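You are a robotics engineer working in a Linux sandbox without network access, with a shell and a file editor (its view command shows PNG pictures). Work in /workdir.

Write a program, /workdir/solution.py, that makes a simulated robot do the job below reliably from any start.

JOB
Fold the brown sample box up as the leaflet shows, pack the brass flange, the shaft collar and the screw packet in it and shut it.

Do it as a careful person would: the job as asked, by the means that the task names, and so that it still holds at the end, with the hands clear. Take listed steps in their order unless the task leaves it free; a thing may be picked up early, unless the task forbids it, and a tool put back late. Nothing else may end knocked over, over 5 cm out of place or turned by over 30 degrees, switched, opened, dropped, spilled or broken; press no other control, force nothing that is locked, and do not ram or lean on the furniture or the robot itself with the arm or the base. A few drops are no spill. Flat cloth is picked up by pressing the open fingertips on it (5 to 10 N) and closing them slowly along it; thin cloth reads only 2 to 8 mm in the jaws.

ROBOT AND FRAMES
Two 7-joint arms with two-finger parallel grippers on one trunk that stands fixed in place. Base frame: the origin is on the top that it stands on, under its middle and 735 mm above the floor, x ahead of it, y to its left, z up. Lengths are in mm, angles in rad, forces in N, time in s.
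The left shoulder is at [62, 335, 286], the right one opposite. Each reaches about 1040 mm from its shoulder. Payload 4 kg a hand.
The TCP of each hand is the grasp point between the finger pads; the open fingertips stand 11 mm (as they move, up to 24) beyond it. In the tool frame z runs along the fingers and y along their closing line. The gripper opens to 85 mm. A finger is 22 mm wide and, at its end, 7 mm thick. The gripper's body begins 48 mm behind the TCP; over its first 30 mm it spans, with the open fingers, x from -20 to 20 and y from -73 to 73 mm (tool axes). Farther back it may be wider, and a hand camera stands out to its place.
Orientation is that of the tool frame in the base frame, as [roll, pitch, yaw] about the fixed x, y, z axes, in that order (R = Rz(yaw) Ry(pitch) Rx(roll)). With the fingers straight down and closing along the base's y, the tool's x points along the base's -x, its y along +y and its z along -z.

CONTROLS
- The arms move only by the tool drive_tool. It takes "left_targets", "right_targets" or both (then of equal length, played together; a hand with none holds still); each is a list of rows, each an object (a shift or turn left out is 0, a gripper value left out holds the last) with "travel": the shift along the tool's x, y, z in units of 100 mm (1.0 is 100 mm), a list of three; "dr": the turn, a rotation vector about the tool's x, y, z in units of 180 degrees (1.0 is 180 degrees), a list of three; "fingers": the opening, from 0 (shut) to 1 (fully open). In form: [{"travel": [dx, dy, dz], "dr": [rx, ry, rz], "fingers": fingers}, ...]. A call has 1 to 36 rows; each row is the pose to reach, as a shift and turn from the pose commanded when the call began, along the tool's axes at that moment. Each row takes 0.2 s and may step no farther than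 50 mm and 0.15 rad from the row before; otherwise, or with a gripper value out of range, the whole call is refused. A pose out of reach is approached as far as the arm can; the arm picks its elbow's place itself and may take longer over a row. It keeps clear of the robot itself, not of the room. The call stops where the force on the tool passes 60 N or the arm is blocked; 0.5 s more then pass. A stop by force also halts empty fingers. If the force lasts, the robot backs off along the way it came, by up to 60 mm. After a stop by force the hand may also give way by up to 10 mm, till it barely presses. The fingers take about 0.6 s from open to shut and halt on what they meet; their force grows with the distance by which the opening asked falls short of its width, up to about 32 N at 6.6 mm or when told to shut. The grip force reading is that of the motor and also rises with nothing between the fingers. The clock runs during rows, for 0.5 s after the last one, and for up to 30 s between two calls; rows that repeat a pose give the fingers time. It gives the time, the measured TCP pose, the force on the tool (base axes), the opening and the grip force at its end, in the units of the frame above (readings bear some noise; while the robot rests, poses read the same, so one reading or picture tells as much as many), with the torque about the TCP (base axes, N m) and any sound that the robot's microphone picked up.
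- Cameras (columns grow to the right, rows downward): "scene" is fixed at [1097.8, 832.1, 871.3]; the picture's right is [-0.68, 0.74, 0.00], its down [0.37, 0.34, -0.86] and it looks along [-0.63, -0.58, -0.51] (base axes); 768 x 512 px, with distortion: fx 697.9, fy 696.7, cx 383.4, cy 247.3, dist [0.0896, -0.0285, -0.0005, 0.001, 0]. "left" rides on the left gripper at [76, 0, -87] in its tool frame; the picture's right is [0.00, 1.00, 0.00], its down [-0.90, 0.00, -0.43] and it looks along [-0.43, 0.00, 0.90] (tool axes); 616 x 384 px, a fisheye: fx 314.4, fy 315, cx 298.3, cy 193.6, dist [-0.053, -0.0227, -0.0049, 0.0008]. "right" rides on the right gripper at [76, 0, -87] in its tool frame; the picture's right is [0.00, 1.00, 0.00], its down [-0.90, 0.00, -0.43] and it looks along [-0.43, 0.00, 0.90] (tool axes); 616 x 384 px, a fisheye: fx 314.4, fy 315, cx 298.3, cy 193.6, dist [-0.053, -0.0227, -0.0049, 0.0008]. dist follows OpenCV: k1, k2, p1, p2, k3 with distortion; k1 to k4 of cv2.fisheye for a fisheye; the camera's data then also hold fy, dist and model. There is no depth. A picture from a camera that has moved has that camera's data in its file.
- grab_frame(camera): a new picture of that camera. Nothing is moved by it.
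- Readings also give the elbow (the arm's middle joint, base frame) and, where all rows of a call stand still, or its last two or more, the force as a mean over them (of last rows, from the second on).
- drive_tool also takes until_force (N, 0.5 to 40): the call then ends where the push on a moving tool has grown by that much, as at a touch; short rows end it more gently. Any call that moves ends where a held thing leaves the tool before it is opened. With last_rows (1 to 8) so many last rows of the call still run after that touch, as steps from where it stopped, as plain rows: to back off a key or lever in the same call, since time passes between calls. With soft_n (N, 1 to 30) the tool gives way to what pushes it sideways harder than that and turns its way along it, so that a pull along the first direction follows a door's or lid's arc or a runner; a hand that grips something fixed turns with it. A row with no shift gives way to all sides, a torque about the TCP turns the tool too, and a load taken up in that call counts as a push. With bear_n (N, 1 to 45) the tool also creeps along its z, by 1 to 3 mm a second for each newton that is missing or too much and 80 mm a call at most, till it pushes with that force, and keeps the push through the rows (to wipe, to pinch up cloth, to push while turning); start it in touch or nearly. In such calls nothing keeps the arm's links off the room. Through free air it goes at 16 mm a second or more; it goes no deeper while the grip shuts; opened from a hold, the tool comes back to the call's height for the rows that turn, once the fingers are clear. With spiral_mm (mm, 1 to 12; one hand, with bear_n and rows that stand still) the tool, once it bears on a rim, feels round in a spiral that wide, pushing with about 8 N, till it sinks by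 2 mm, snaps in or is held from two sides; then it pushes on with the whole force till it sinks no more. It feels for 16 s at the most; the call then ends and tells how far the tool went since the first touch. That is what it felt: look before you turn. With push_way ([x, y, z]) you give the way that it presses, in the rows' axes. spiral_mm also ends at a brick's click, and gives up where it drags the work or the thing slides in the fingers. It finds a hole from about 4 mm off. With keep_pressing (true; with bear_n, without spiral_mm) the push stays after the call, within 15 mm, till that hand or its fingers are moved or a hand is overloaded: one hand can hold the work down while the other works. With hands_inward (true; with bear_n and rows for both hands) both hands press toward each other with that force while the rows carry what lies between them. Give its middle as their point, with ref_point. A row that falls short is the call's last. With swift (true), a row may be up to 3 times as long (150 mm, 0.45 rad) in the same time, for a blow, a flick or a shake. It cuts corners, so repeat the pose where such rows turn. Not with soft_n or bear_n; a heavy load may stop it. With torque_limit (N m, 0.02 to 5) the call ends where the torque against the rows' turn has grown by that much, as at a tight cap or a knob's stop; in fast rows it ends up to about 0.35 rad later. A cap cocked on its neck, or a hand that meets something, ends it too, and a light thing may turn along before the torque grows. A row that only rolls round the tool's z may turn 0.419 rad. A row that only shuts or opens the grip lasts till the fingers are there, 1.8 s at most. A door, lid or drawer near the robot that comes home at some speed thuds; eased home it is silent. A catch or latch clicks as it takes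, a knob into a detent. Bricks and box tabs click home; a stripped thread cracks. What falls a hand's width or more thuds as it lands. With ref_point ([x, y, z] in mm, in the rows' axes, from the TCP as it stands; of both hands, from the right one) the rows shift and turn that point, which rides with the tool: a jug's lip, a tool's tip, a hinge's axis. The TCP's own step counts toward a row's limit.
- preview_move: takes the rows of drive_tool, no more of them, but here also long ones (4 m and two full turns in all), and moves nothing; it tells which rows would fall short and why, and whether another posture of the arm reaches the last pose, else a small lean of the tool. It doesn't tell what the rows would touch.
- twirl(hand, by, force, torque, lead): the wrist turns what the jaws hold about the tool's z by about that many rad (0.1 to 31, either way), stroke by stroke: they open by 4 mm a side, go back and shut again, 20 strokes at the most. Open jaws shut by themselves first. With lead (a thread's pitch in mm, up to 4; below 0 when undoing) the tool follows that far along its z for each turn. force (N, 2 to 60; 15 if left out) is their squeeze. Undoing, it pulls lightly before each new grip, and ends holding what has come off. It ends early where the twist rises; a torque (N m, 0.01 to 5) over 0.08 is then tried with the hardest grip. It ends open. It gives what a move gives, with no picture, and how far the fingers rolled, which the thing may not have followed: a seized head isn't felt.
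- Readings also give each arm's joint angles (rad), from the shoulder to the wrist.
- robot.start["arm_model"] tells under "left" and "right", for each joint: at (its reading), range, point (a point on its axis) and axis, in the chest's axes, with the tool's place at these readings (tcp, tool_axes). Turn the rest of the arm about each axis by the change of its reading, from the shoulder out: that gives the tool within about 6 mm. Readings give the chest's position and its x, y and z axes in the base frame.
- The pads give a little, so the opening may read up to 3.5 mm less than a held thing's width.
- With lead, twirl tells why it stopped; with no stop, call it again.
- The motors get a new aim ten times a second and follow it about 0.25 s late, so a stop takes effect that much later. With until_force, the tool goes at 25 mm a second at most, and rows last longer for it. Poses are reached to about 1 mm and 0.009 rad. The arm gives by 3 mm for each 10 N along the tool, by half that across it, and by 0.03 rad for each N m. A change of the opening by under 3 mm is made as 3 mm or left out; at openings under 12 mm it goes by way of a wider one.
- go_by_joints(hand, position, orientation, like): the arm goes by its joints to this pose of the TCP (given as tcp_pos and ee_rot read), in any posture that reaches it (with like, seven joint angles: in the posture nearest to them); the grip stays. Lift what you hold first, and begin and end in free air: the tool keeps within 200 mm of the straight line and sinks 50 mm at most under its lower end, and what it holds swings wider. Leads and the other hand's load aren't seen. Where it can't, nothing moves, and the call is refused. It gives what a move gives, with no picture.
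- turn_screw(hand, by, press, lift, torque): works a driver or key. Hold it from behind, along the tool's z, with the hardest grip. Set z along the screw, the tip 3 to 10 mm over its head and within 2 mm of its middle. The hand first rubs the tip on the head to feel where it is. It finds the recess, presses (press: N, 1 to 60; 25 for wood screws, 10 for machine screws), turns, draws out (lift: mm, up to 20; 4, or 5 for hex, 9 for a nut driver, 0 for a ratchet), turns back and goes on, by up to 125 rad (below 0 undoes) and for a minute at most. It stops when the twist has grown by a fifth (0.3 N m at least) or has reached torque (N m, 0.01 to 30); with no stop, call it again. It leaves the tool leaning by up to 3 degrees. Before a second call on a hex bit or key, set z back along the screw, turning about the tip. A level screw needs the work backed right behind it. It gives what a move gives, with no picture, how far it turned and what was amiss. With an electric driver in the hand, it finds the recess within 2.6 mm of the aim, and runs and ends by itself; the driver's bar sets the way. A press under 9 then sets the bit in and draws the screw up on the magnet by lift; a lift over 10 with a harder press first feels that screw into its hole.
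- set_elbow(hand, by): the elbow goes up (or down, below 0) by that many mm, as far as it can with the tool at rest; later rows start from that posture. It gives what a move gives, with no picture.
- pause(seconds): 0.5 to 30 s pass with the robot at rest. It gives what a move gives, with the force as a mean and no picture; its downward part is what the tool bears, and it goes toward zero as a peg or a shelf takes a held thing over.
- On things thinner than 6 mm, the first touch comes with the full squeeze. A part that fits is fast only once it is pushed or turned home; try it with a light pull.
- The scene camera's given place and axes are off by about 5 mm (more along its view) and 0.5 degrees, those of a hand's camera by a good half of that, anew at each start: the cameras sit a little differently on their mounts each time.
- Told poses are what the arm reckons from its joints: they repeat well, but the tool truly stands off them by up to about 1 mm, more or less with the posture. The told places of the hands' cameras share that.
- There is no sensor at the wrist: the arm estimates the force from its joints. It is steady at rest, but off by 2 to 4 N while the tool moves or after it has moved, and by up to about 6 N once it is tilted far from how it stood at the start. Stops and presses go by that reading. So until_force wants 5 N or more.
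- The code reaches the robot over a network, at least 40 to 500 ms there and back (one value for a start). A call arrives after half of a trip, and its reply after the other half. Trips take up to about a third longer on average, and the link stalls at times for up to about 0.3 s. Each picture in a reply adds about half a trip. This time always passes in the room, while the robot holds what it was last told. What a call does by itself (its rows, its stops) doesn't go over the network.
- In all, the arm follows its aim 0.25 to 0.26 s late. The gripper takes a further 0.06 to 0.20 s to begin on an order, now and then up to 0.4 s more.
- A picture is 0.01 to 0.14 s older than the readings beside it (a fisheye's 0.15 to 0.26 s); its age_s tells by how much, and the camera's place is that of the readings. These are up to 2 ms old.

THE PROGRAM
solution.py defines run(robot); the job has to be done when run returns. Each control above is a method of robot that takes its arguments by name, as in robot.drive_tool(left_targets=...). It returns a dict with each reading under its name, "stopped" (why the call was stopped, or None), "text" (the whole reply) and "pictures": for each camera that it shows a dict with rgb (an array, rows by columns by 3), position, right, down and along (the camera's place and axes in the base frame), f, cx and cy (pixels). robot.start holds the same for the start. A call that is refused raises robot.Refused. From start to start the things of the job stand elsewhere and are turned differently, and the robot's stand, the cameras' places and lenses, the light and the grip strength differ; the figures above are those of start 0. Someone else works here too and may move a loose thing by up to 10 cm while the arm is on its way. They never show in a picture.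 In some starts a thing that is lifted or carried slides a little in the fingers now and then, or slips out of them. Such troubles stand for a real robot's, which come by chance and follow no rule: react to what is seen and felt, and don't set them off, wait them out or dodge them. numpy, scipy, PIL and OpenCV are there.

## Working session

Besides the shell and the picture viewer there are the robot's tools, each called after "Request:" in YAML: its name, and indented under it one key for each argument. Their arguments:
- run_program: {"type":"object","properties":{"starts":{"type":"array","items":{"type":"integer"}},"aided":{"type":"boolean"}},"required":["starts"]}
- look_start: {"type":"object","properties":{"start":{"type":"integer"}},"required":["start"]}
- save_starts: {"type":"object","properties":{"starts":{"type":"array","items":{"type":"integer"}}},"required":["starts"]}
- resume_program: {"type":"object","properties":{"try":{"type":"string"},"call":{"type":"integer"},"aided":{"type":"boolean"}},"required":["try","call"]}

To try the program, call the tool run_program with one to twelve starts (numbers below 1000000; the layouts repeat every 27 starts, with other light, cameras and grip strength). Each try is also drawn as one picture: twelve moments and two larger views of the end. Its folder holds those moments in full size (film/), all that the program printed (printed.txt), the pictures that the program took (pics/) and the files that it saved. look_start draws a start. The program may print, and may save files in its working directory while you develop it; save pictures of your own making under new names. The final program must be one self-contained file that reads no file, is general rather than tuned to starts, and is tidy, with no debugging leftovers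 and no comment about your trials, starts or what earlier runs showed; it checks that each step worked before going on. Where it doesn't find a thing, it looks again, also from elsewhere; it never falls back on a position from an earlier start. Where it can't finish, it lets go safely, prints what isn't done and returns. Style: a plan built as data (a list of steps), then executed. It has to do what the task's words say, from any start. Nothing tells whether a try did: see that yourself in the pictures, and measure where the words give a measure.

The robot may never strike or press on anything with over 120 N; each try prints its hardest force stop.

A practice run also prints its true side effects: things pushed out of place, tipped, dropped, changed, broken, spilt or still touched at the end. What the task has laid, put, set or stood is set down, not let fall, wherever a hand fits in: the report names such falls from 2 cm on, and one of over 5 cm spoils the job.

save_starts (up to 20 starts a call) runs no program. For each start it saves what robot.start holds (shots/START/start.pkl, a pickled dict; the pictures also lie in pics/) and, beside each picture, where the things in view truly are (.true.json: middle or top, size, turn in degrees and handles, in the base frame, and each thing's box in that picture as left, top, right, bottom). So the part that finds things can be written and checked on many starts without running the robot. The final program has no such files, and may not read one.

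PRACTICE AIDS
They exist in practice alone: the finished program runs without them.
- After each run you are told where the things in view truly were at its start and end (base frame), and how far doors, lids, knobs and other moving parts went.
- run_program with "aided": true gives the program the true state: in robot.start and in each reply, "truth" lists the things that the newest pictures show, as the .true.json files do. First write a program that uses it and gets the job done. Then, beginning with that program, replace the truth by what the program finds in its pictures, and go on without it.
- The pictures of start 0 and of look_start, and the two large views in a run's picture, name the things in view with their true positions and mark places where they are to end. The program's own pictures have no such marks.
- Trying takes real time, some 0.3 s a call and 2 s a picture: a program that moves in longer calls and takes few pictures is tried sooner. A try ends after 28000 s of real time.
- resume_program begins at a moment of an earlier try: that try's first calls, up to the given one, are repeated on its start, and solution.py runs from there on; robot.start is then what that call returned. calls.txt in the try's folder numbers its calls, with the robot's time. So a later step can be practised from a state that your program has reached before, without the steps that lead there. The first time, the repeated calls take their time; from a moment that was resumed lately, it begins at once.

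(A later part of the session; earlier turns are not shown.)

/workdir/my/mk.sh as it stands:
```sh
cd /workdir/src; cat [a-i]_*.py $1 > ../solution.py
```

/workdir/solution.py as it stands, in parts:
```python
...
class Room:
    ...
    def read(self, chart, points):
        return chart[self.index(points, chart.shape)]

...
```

```bash
cd /workdir && sh my/mk.sh && cp -r src my/src_129 && cp solution.py my/solution_129.py && awk 'length>115' solution.py | wc -l && grep -n -E "open\(|pickle|truth" solution.py; wc -l solution.py; python -c "import ast;ast.parse(open('solution.py').read())" && python -m pyflakes solution.py 2>/dev/null
```

```text
0
2054 solution.py
```

Request:
run_program:
  starts: [213,214,215,216,217,218]

```text
start 213: the program ran to its end; ended at 1062 s after 462 calls; force stops 0; side effects: none; picture: runs/129_start213/film.png
truly, at the start (base frame, mm): brown sample box middle [193.0, 45.0, 2.0], turned 78.0 degrees; brass flange middle [331.0, -127.0, 9.0], turned -163.0 degrees; brown sample box inside top [191.0, 46.0, 3.0], turned 78.0 degrees; shaft collar middle [108.0, -179.0, 9.0], turned -173.0 degrees; screw packet middle [186.0, 287.0, 9.0], turned -5.0 degrees; brown sample box right front ear middle [298.0, 124.0, 2.0], turned to -0.0 degrees (shut 90.0, open 0.0); brown sample box inner wall middle [325.0, 17.0, 2.0], turned to 0.0 degrees (shut 90.0, open 0.0); brown sample box wall top middle [300.0, 22.0, 2.0], turned to -0.0 degrees (shut 90.0, open 0.0); brown sample box front wall middle [275.0, 28.0, 2.0], turned to -0.0 degrees (shut 90.0, open 0.0); brown sample box right side middle [213.0, 142.0, 2.0], turned to -0.0 degrees (shut 90.0, open 0.0); brown sample box left front ear middle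 [257.0, -70.0, 2.0], turned to -0.0 degrees (shut 90.0, open 0.0); brown sample box right back ear middle [131.0, 159.0, 2.0], turned to 0.0 degrees (shut 90.0, open 0.0); brown sample box back wall middle [110.0, 63.0, 2.0], turned to -0.0 degrees (shut 90.0, open 0.0); brown sample box left side middle [172.0, -52.0, 2.0], turned to -0.0 degrees (shut 90.0, open 0.0)
truly, at the end (base frame, mm): brown sample box inside top [248.0, -37.0, 3.0], turned 119.0 degrees
truly, parts that move: brown sample box right front ear turns from 90 (shut) to 0 (open) degrees: -0 at the start, -53 to 165.5 on the way, 89.6 at the end; brown sample box inner wall turns from 90 (shut) to 0 (open) degrees: 0 at the start, -1.7 to 135.4 on the way, 87 at the end; brown sample box wall top turns from 90 (shut) to 0 (open) degrees: -0 at the start, -0 to 95.7 on the way, 92.1 at the end; brown sample box front wall turns from 90 (shut) to 0 (open) degrees: -0 at the start, -0.1 to 90.8 on the way, 89.4 at the end; brown sample box right side turns from 90 (shut) to 0 (open) degrees: -0 at the start, -0 to 152.8 on the way, 91.2 at the end; brown sample box left front ear turns from 90 (shut) to 0 (open) degrees: -0 at the start, -56.2 to 167.7 on the way, 89.6 at the end; brown sample box right back ear turns from 90 (shut) to 0 (open) degrees: 0 at the start, -52.9 to 165.6 on the way, 89.4 at the end; brown sample box back wall turns from 90 (shut) to 0 (open) degrees: -0 at the start, -1 to 91.2 on the way, 87.1 at the end
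Trying to fold the right side: the right hand was stopped: stopped in row 7 (right hand): the held thing left the tool; the commanded pose is now the measured one.
The box is folded, packed and shut.

start 214: the program ran to its end; ended at 1017 s after 495 calls; force stops 0; side effects: none; picture: runs/129_start214/film.png
truly, at the start (base frame, mm): brown sample box middle [196.0, -46.0, 2.0], turned 87.0 degrees; brass flange middle [157.0, 131.0, 9.0], turned -106.0 degrees; brown sample box inside top [194.0, -46.0, 3.0], turned 87.0 degrees; shaft collar middle [162.0, -300.0, 9.0], turned 31.0 degrees; screw packet middle [180.0, 217.0, 9.0], turned -47.0 degrees; brown sample box right front ear middle [288.0, 48.0, 2.0], turned to -0.0 degrees (shut 90.0, open 0.0); brown sample box inner wall middle [331.0, -54.0, 2.0], turned to -0.0 degrees (shut 90.0, open 0.0); brown sample box left front ear middle [277.0, -150.0, 2.0], turned to -0.0 degrees (shut 90.0, open 0.0); brown sample box wall top middle [306.0, -52.0, 2.0], turned to -0.0 degrees (shut 90.0, open 0.0); brown sample box front wall middle [280.0, -51.0, 2.0], turned to -0.0 degrees (shut 90.0, open 0.0); brown sample box right side middle [202.0, 53.0, 2.0], turned to 0.0 degrees (shut 90.0, open 0.0); brown sample box left side middle [190.0, -145.0, 2.0], turned to -0.0 degrees (shut 90.0, open 0.0); brown sample box right back ear middle [118.0, 58.0, 2.0], turned to 0.0 degrees (shut 90.0, open 0.0)
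truly, at the end (base frame, mm): folded blue t-shirt middle [118.0, 764.0, 29.0], turned 91.0 degrees
truly, parts that move: brown sample box right front ear turns from 90 (shut) to 0 (open) degrees: -0 at the start, -60.3 to 168.4 on the way, 89.6 at the end; brown sample box inner wall turns from 90 (shut) to 0 (open) degrees: -0 at the start, -2.1 to 110.3 on the way, 86.4 at the end; brown sample box left front ear turns from 90 (shut) to 0 (open) degrees: -0 at the start, -66.5 to 165.6 on the way, 89.6 at the end; brown sample box wall top turns from 90 (shut) to 0 (open) degrees: -0 at the start, -0 to 96.8 on the way, 92.7 at the end; brown sample box front wall turns from 90 (shut) to 0 (open) degrees: -0 at the start, -0 to 90.6 on the way, 89.4 at the end; brown sample box right side turns from 90 (shut) to 0 (open) degrees: 0 at the start, 0 to 155 on the way, 90.7 at the end; brown sample box left side turns from 90 (shut) to 0 (open) degrees: -0 at the start, -0 to 156.9 on the way, 90 at the end; brown sample box right back ear turns from 90 (shut) to 0 (open) degrees: 0 at the start, -60.3 to 166 on the way, 89.4 at the end
Trying to pack the brass flange: the brass flange is not rightly in the fingers.
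The box is folded, packed and shut.

start 215: the program ran to its end; ended at 1193 s after 491 calls; force stops 0; side effects: none; picture: runs/129_start215/film.png
truly, at the start (base frame, mm): brown sample box middle [168.0, -1.0, 2.0], turned -108.0 degrees; brass flange middle [12.0, 110.0, 9.0], turned 101.0 degrees; brown sample box inside top [169.0, -1.0, 3.0], turned -108.0 degrees; shaft collar middle [89.0, 166.0, 9.0], turned 82.0 degrees; screw packet middle [134.0, -212.0, 9.0], turned 90.0 degrees; brown sample box lid flap middle [393.0, -75.0, 2.0], turned to 0.0 degrees (shut 90.0, open 0.0); brown sample box right lid wing middle [297.0, -137.0, 2.0], turned to 0.0 degrees (shut 90.0, open 0.0); brown sample box lid middle [323.0, -52.0, 2.0], turned to -0.0 degrees (shut 90.0, open 0.0); brown sample box left lid wing middle [353.0, 31.0, 2.0], turned to 0.0 degrees (shut 90.0, open 0.0); brown sample box left back ear middle [278.0, 67.0, 2.0], turned to 0.0 degrees (shut 90.0, open 0.0); leaflet middle [403.0, -424.0, 133.0], turned -94.0 degrees; brown sample box back wall middle [248.0, -27.0, 2.0], turned to -0.0 degrees (shut 90.0, open 0.0); brown sample box right back ear middle [216.0, -121.0, 2.0], turned to 0.0 degrees (shut 90.0, open 0.0); brown sample box left side middle [199.0, 93.0, 2.0], turned to -0.0 degrees (shut 90.0, open 0.0)
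truly, at the end (base frame, mm): brown sample box middle [247.0, -36.0, 2.0], turned 120.0 degrees; brown sample box inside top [245.0, -37.0, 3.0], turned 120.0 degrees; leaflet middle [403.0, -424.0, 133.0], turned -94.0 degrees
truly, parts that move: brown sample box lid flap turns from 90 (shut) to 0 (open) degrees: 0 at the start, 0 to 138.1 on the way, 87 at the end; brown sample box right lid wing turns from 90 (shut) to 0 (open) degrees: 0 at the start, 0 to 166.7 on the way, 91.5 at the end; brown sample box lid turns from 90 (shut) to 0 (open) degrees: -0 at the start, -0.9 to 92.7 on the way, 92.4 at the end; brown sample box left lid wing turns from 90 (shut) to 0 (open) degrees: 0 at the start, 0 to 167.7 on the way, 92.2 at the end; brown sample box left back ear turns from 90 (shut) to 0 (open) degrees: 0 at the start, -55.1 to 164.7 on the way, 89.4 at the end; brown sample box back wall turns from 90 (shut) to 0 (open) degrees: -0 at the start, -1.7 to 90.9 on the way, 87.8 at the end; brown sample box right back ear turns from 90 (shut) to 0 (open) degrees: 0 at the start, -28.2 to 165.7 on the way, 89.4 at the end; brown sample box left side turns from 90 (shut) to 0 (open) degrees: -0 at the start, -0 to 153.4 on the way, 91.1 at the end
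The box is folded, packed and shut.

start 216: the program ran to its end; ended at 1075 s after 523 calls; force stops 0; side effects: none; picture: runs/129_start216/film.png
truly, at the start (base frame, mm): brown sample box middle [169.0, -12.0, 2.0], turned 122.0 degrees; brass flange middle [93.0, -225.0, 9.0], turned 13.0 degrees; brown sample box inside top [168.0, -13.0, 3.0], turned 122.0 degrees; shaft collar middle [222.0, -222.0, 9.0], turned 97.0 degrees; screw packet middle [59.0, 241.0, 9.0], turned -3.0 degrees; brown sample box inner wall middle [284.0, 59.0, 2.0], turned to -0.0 degrees (shut 90.0, open 0.0); brown sample box wall top middle [263.0, 46.0, 2.0], turned to -0.0 degrees (shut 90.0, open 0.0); brown sample box left front ear middle [295.0, -51.0, 2.0], turned to -0.0 degrees (shut 90.0, open 0.0); brown sample box front wall middle [241.0, 32.0, 2.0], turned to -0.0 degrees (shut 90.0, open 0.0); brown sample box right front ear middle [191.0, 118.0, 2.0], turned to -0.0 degrees (shut 90.0, open 0.0); brown sample box left side middle [222.0, -97.0, 2.0], turned to -0.0 degrees (shut 90.0, open 0.0)
truly, at the end (base frame, mm): folded blue t-shirt middle [118.0, 764.0, 29.0], turned 91.0 degrees
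truly, parts that move: brown sample box inner wall turns from 90 (shut) to 0 (open) degrees: -0 at the start, -0 to 138.7 on the way, 87 at the end; brown sample box wall top turns from 90 (shut) to 0 (open) degrees: -0 at the start, -1.9 to 95.8 on the way, 92.1 at the end; brown sample box left front ear turns from 90 (shut) to 0 (open) degrees: -0 at the start, -65.9 to 166.7 on the way, 89.6 at the end; brown sample box front wall turns from 90 (shut) to 0 (open) degrees: -0 at the start, -0 to 90.7 on the way, 89.4 at the end; brown sample box right front ear turns from 90 (shut) to 0 (open) degrees: -0 at the start, -62.4 to 168.3 on the way, 89.6 at the end; brown sample box left side turns from 90 (shut) to 0 (open) degrees: -0 at the start, -0 to 156.7 on the way, 90.4 at the end; brown sample box right side turns from 90 (shut) to 0 (open) degrees: -0 at the start, -0 to 155.6 on the way, 90.8 at the end; brown sample box left back ear turns from 90 (shut) to 0 (open) degrees: 0 at the start, -65.8 to 166.2 on the way, 89.4 at the end
The box is folded, packed and shut.

start 217: the program ran to its end; ended at 1192 s after 491 calls; force stops 0; side effects: none; picture: runs/129_start217/film.png
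truly, at the start (base frame, mm): brown sample box middle [155.0, 136.0, 2.0], turned 82.0 degrees; brass flange middle [124.0, -198.0, 9.0], turned 179.0 degrees; brown sample box inside top [153.0, 136.0, 3.0], turned 82.0 degrees; shaft collar middle [256.0, -75.0, 9.0], turned 169.0 degrees; screw packet middle [233.0, 341.0, 9.0], turned -77.0 degrees; brown sample box inner wall middle [289.0, 118.0, 2.0], turned to 0.0 degrees (shut 90.0, open 0.0); brown sample box wall top middle [264.0, 121.0, 2.0], turned to -0.0 degrees (shut 90.0, open 0.0); brown sample box left front ear middle [228.0, 26.0, 2.0], turned to -0.0 degrees (shut 90.0, open 0.0); brown sample box front wall middle [238.0, 125.0, 2.0], turned to -0.0 degrees (shut 90.0, open 0.0); brown sample box right front ear middle [254.0, 222.0, 2.0], turned to -0.0 degrees (shut 90.0, open 0.0); brown sample box left side middle [142.0, 37.0, 2.0], turned to -0.0 degrees (shut 90.0, open 0.0); brown sample box right side middle [168.0, 234.0, 2.0], turned to -0.0 degrees (shut 90.0, open 0.0); brown sample box left back ear middle [59.0, 48.0, 2.0], turned to 0.0 degrees (shut 90.0, open 0.0); brown sample box back wall middle [71.0, 147.0, 2.0], turned to -0.0 degrees (shut 90.0, open 0.0); brown sample box right back ear middle [85.0, 245.0, 2.0], turned to 0.0 degrees (shut 90.0, open 0.0)
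truly, at the end (base frame, mm): brown sample box middle [249.0, -35.0, 2.0], turned 119.0 degrees; brown sample box inside top [247.0, -36.0, 3.0], turned 119.0 degrees
truly, parts that move: brown sample box inner wall turns from 90 (shut) to 0 (open) degrees: 0 at the start, 0 to 132.6 on the way, 87.1 at the end; brown sample box wall top turns from 90 (shut) to 0 (open) degrees: -0 at the start, -1.5 to 95.8 on the way, 92 at the end; brown sample box left front ear turns from 90 (shut) to 0 (open) degrees: -0 at the start, -61.3 to 167 on the way, 89.6 at the end; brown sample box front wall turns from 90 (shut) to 0 (open) degrees: -0 at the start, -0.2 to 90.8 on the way, 89.4 at the end; brown sample box right front ear turns from 90 (shut) to 0 (open) degrees: -0 at the start, -59.6 to 166.5 on the way, 89.6 at the end; brown sample box left side turns from 90 (shut) to 0 (open) degrees: -0 at the start, -0 to 155.3 on the way, 90.3 at the end; brown sample box right side turns from 90 (shut) to 0 (open) degrees: -0 at the start, -0 to 154.7 on the way, 91.5 at the end; brown sample box left back ear turns from 90 (shut) to 0 (open) degrees: 0 at the start, -61.3 to 165.8 on the way, 87.5 at the end
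The box is folded, packed and shut.

start 218: the program ran to its end; ended at 534 s after 225 calls; force stops 0; side effects: none; picture: runs/129_start218/film.png
truly, at the start (base frame, mm): brown sample box middle [140.0, 100.0, 2.0], turned -108.0 degrees; brass flange middle [140.0, 266.0, 9.0], turned -169.0 degrees; brown sample box inside top [141.0, 99.0, 3.0], turned -108.0 degrees; shaft collar middle [258.0, 243.0, 9.0], turned 76.0 degrees; screw packet middle [27.0, -156.0, 9.0], turned 79.0 degrees; brown sample box lid flap middle [366.0, 26.0, 2.0], turned to 0.0 degrees (shut 90.0, open 0.0); brown sample box lid middle [295.0, 49.0, 2.0], turned to -0.0 degrees (shut 90.0, open 0.0); brown sample box left lid wing middle [325.0, 133.0, 2.0], turned to 0.0 degrees (shut 90.0, open 0.0); brown sample box right lid wing middle [270.0, -36.0, 2.0], turned to 0.0 degrees (shut 90.0, open 0.0); brown sample box back wall middle [220.0, 74.0, 2.0], turned to -0.0 degrees (shut 90.0, open 0.0); brown sample box left back ear middle [250.0, 168.0, 2.0], turned to 0.0 degrees (shut 90.0, open 0.0); brown sample box right back ear middle [189.0, -20.0, 2.0], turned to 0.0 degrees (shut 90.0, open 0.0); brown sample box left side middle [170.0, 194.0, 2.0], turned to -0.0 degrees (shut 90.0, open 0.0); brown sample box right side middle [109.0, 6.0, 2.0], turned to -0.0 degrees (shut 90.0, open 0.0); leaflet middle [364.0, -336.0, 133.0], turned -98.0 degrees; brown sample box front wall middle [60.0, 126.0, 2.0], turned to -0.0 degrees (shut 90.0, open 0.0)
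truly, at the end (base frame, mm): brown sample box middle [140.0, 100.0, 2.0], turned -108.0 degrees; brass flange middle [86.0, 316.0, 9.0], turned -162.0 degrees; brown sample box inside top [141.0, 99.0, 3.0], turned -108.0 degrees; shaft collar middle [350.0, 382.0, 9.0], turned -136.0 degrees; screw packet middle [27.0, -156.0, 9.0], turned 79.0 degrees; leaflet middle [364.0, -336.0, 133.0], turned -98.0 degrees
truly, parts that move: brown sample box lid flap turns from 90 (shut) to 0 (open) degrees: 0 at the start, 0 to 0 on the way, 0 at the end; brown sample box lid turns from 90 (shut) to 0 (open) degrees: -0 at the start, -0 to -0 on the way, -0 at the end; brown sample box left lid wing turns from 90 (shut) to 0 (open) degrees: 0 at the start, 0 to 0 on the way, 0 at the end; brown sample box right lid wing turns from 90 (shut) to 0 (open) degrees: 0 at the start, 0 to 0 on the way, 0 at the end; brown sample box back wall turns from 90 (shut) to 0 (open) degrees: -0 at the start, -0 to -0 on the way, -0 at the end; brown sample box left back ear turns from 90 (shut) to 0 (open) degrees: 0 at the start, 0 to 0 on the way, 0 at the end; brown sample box right back ear turns from 90 (shut) to 0 (open) degrees: 0 at the start, 0 to 0 on the way, 0 at the end; brown sample box left side turns from 90 (shut) to 0 (open) degrees: -0 at the start, -0 to -0 on the way, -0 at the end
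Trying to fold the right side: the brass flange is not rightly in the fingers.
Trying to fold the right side: the brass flange is not to be seen.
Trying to fold the right side: the brass flange is not to be seen.
Trying to fold the right side: the brass flange is not to be seen.
Trying to fold the right side: the brass flange is not to be seen.
Trying to fold the right side: the brass flange is not to be seen.
Trying to fold the right side: the brass flange is not to be seen.
Trying to fold the right side: the brass flange is not to be seen.
Not done: fold the right side; fold the left side; fold the right front ear; fold the left front ear; fold the right back ear; fold the left back ear; fold the front wall; fold the inner wall; fold the back wall; fold the right lid wing; fold the left lid wing; fold the lid flap; set the box back on its floor; bring the tray within reach; pack the brass flange; pack the shaft collar; pack the screw packet; shut the lid; take the hands away
```

View /workdir/runs/129_start218/film.png

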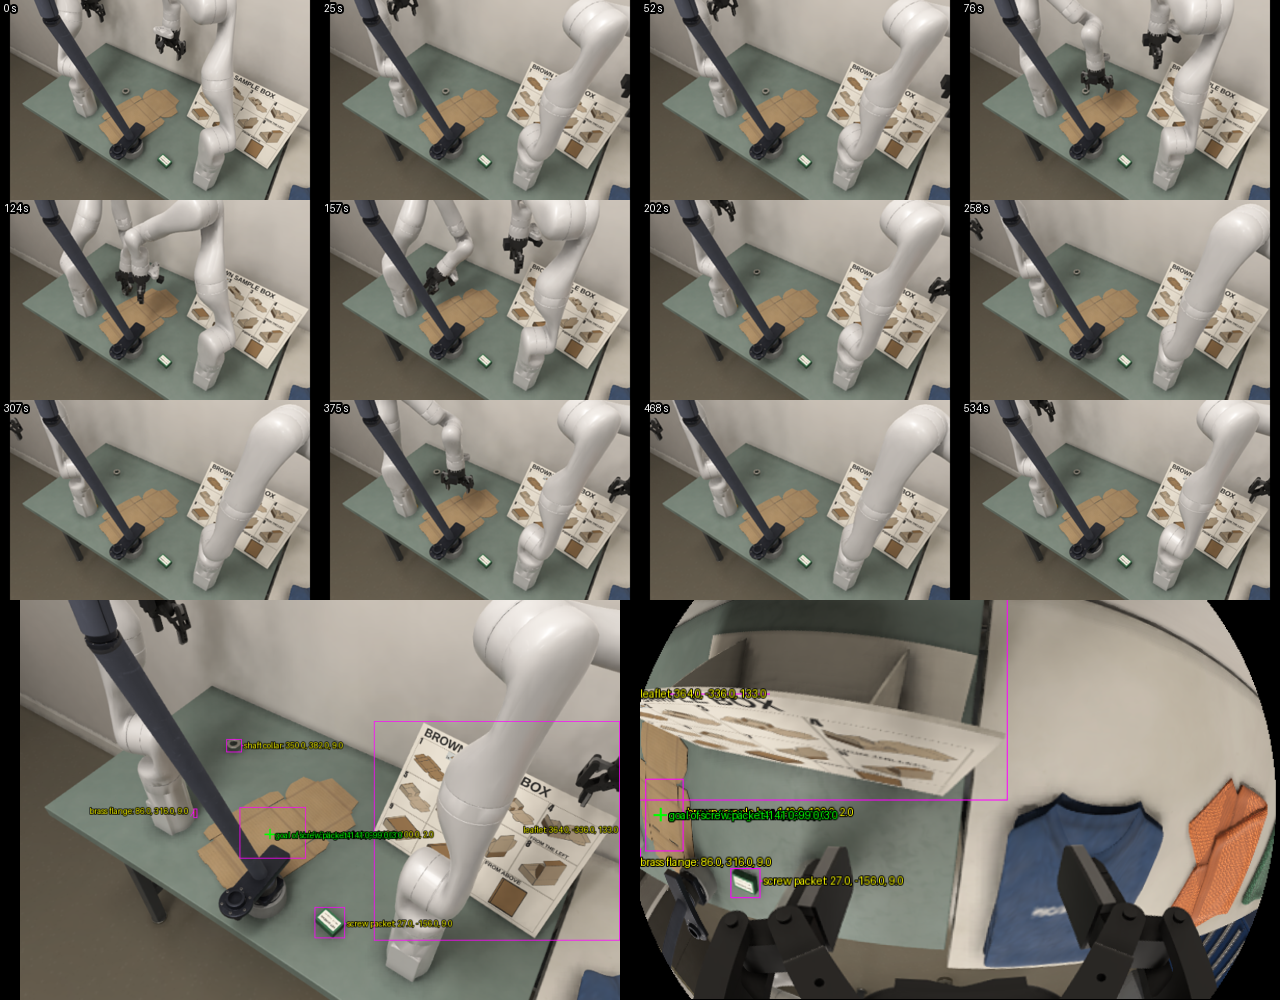

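```bash
cd /workdir && ls runs/129_start218/pics | grep png | tr '\n' ' ' | cut -c1-2000; echo; head -80 runs/129_start218/calls.txt | cut -c1-170
```

```text
000_left.png 000_right.png 000_scene.png 014_left.png 017_right.png 020_left.png 023_right.png 025_left.png 028_right.png 031_left.png 036_right.png 043_left.png 047_right.png 052_left.png 064_left.png 070_left.png 078_left.png 081_right.png 082_left.png 083_left.png 084_left.png 085_left.png 088_left.png 090_right.png 093_left.png 095_right.png 097_left.png 100_right.png 104_left.png 109_right.png 110_left.png 111_left.png 112_left.png 113_left.png 115_left.png 118_right.png 120_left.png 123_right.png 125_left.png 127_right.png 132_left.png 135_right.png 136_left.png 137_left.png 138_left.png 139_left.png 142_left.png 144_right.png 146_left.png 149_right.png 151_left.png 153_right.png 157_left.png 162_right.png 163_left.png 164_left.png 165_left.png 166_left.png 168_left.png 170_right.png 173_left.png 175_right.png 177_left.png 179_right.png 184_left.png 188_right.png 189_left.png 190_left.png 192_left.png 193_left.png 195_left.png 197_right.png 199_left.png 202_right.png 204_left.png 206_right.png 210_left.png 215_right.png 216_left.png 217_left.png 218_left.png 219_left.png 221_left.png 223_right.png 225_left.png 228_right.png 230_left.png 232_right.png 236_left.png 241_right.png 242_left.png 243_left.png 244_left.png 245_left.png 247_left.png 249_right.png 251_left.png 254_right.png 256_left.png 258_right.png 

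1 2.4 s drive_tool
2 3.8 s drive_tool
3 13.1 s drive_tool
4 14.1 s drive_tool
5 17.9 s go_by_joints
6 18.9 s drive_tool
7 20.1 s drive_tool
8 23.7 s drive_tool
9 25.3 s go_by_joints
10 28.8 s drive_tool
11 28.8 s grab_frame
12 32.4 s drive_tool
13 32.5 s grab_frame
14 38.1 s drive_tool
15 38.2 s grab_frame
16 44.7 s drive_tool
17 44.8 s grab_frame
18 48.2 s drive_tool
19 48.3 s grab_frame
20 51.7 s drive_tool
21 51.8 s grab_frame
22 60.2 s drive_tool
23 60.3 s grab_frame
24 63.0 s drive_tool
25 69.9 s drive_tool
26 71.5 s set_elbow
27 71.6 s grab_frame
28 74.1 s drive_tool
29 76.3 s drive_tool
30 77.2 s set_elbow
31 78.0 s set_elbow
32 78.9 s set_elbow
33 79.0 s grab_frame
34 81.0 s drive_tool
35 83.9 s drive_tool
36 84.0 s grab_frame
37 117.4 s drive_tool
38 118.6 s set_elbow
39 120.2 s set_elbow
40 120.3 s grab_frame
41 121.2 s drive_tool
42 122.8 s drive_tool
43 124.4 s drive_tool
44 125.4 s drive_tool
45 130.2 s drive_tool
46 131.6 s drive_tool
47 132.9 s drive_tool
48 134.1 s drive_tool
49 135.3 s drive_tool
50 135.4 s grab_frame
51 149.0 s drive_tool
52 155.5 s drive_tool
53 156.9 s set_elbow
54 157.0 s grab_frame
55 157.9 s drive_tool
56 159.5 s drive_tool
57 161.1 s drive_tool
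58 162.8 s drive_tool
59 163.6 s drive_tool
60 167.1 s drive_tool
61 167.2 s grab_frame
62 169.9 s drive_tool
63 172.3 s drive_tool
64 172.4 s grab_frame
65 172.9 s grab_frame
66 173.2 s grab_frame
67 173.6 s grab_frame
68 174.0 s grab_frame
69 178.3 s drive_tool
70 178.3 s grab_frame
71 183.7 s drive_tool
72 183.8 s grab_frame
73 189.9 s drive_tool
74 190.0 s grab_frame
75 195.9 s drive_tool
76 196.0 s grab_frame
77 198.8 s drive_tool
78 198.9 s grab_frame
79 202.4 s drive_tool
80 202.5 s grab_frame
```

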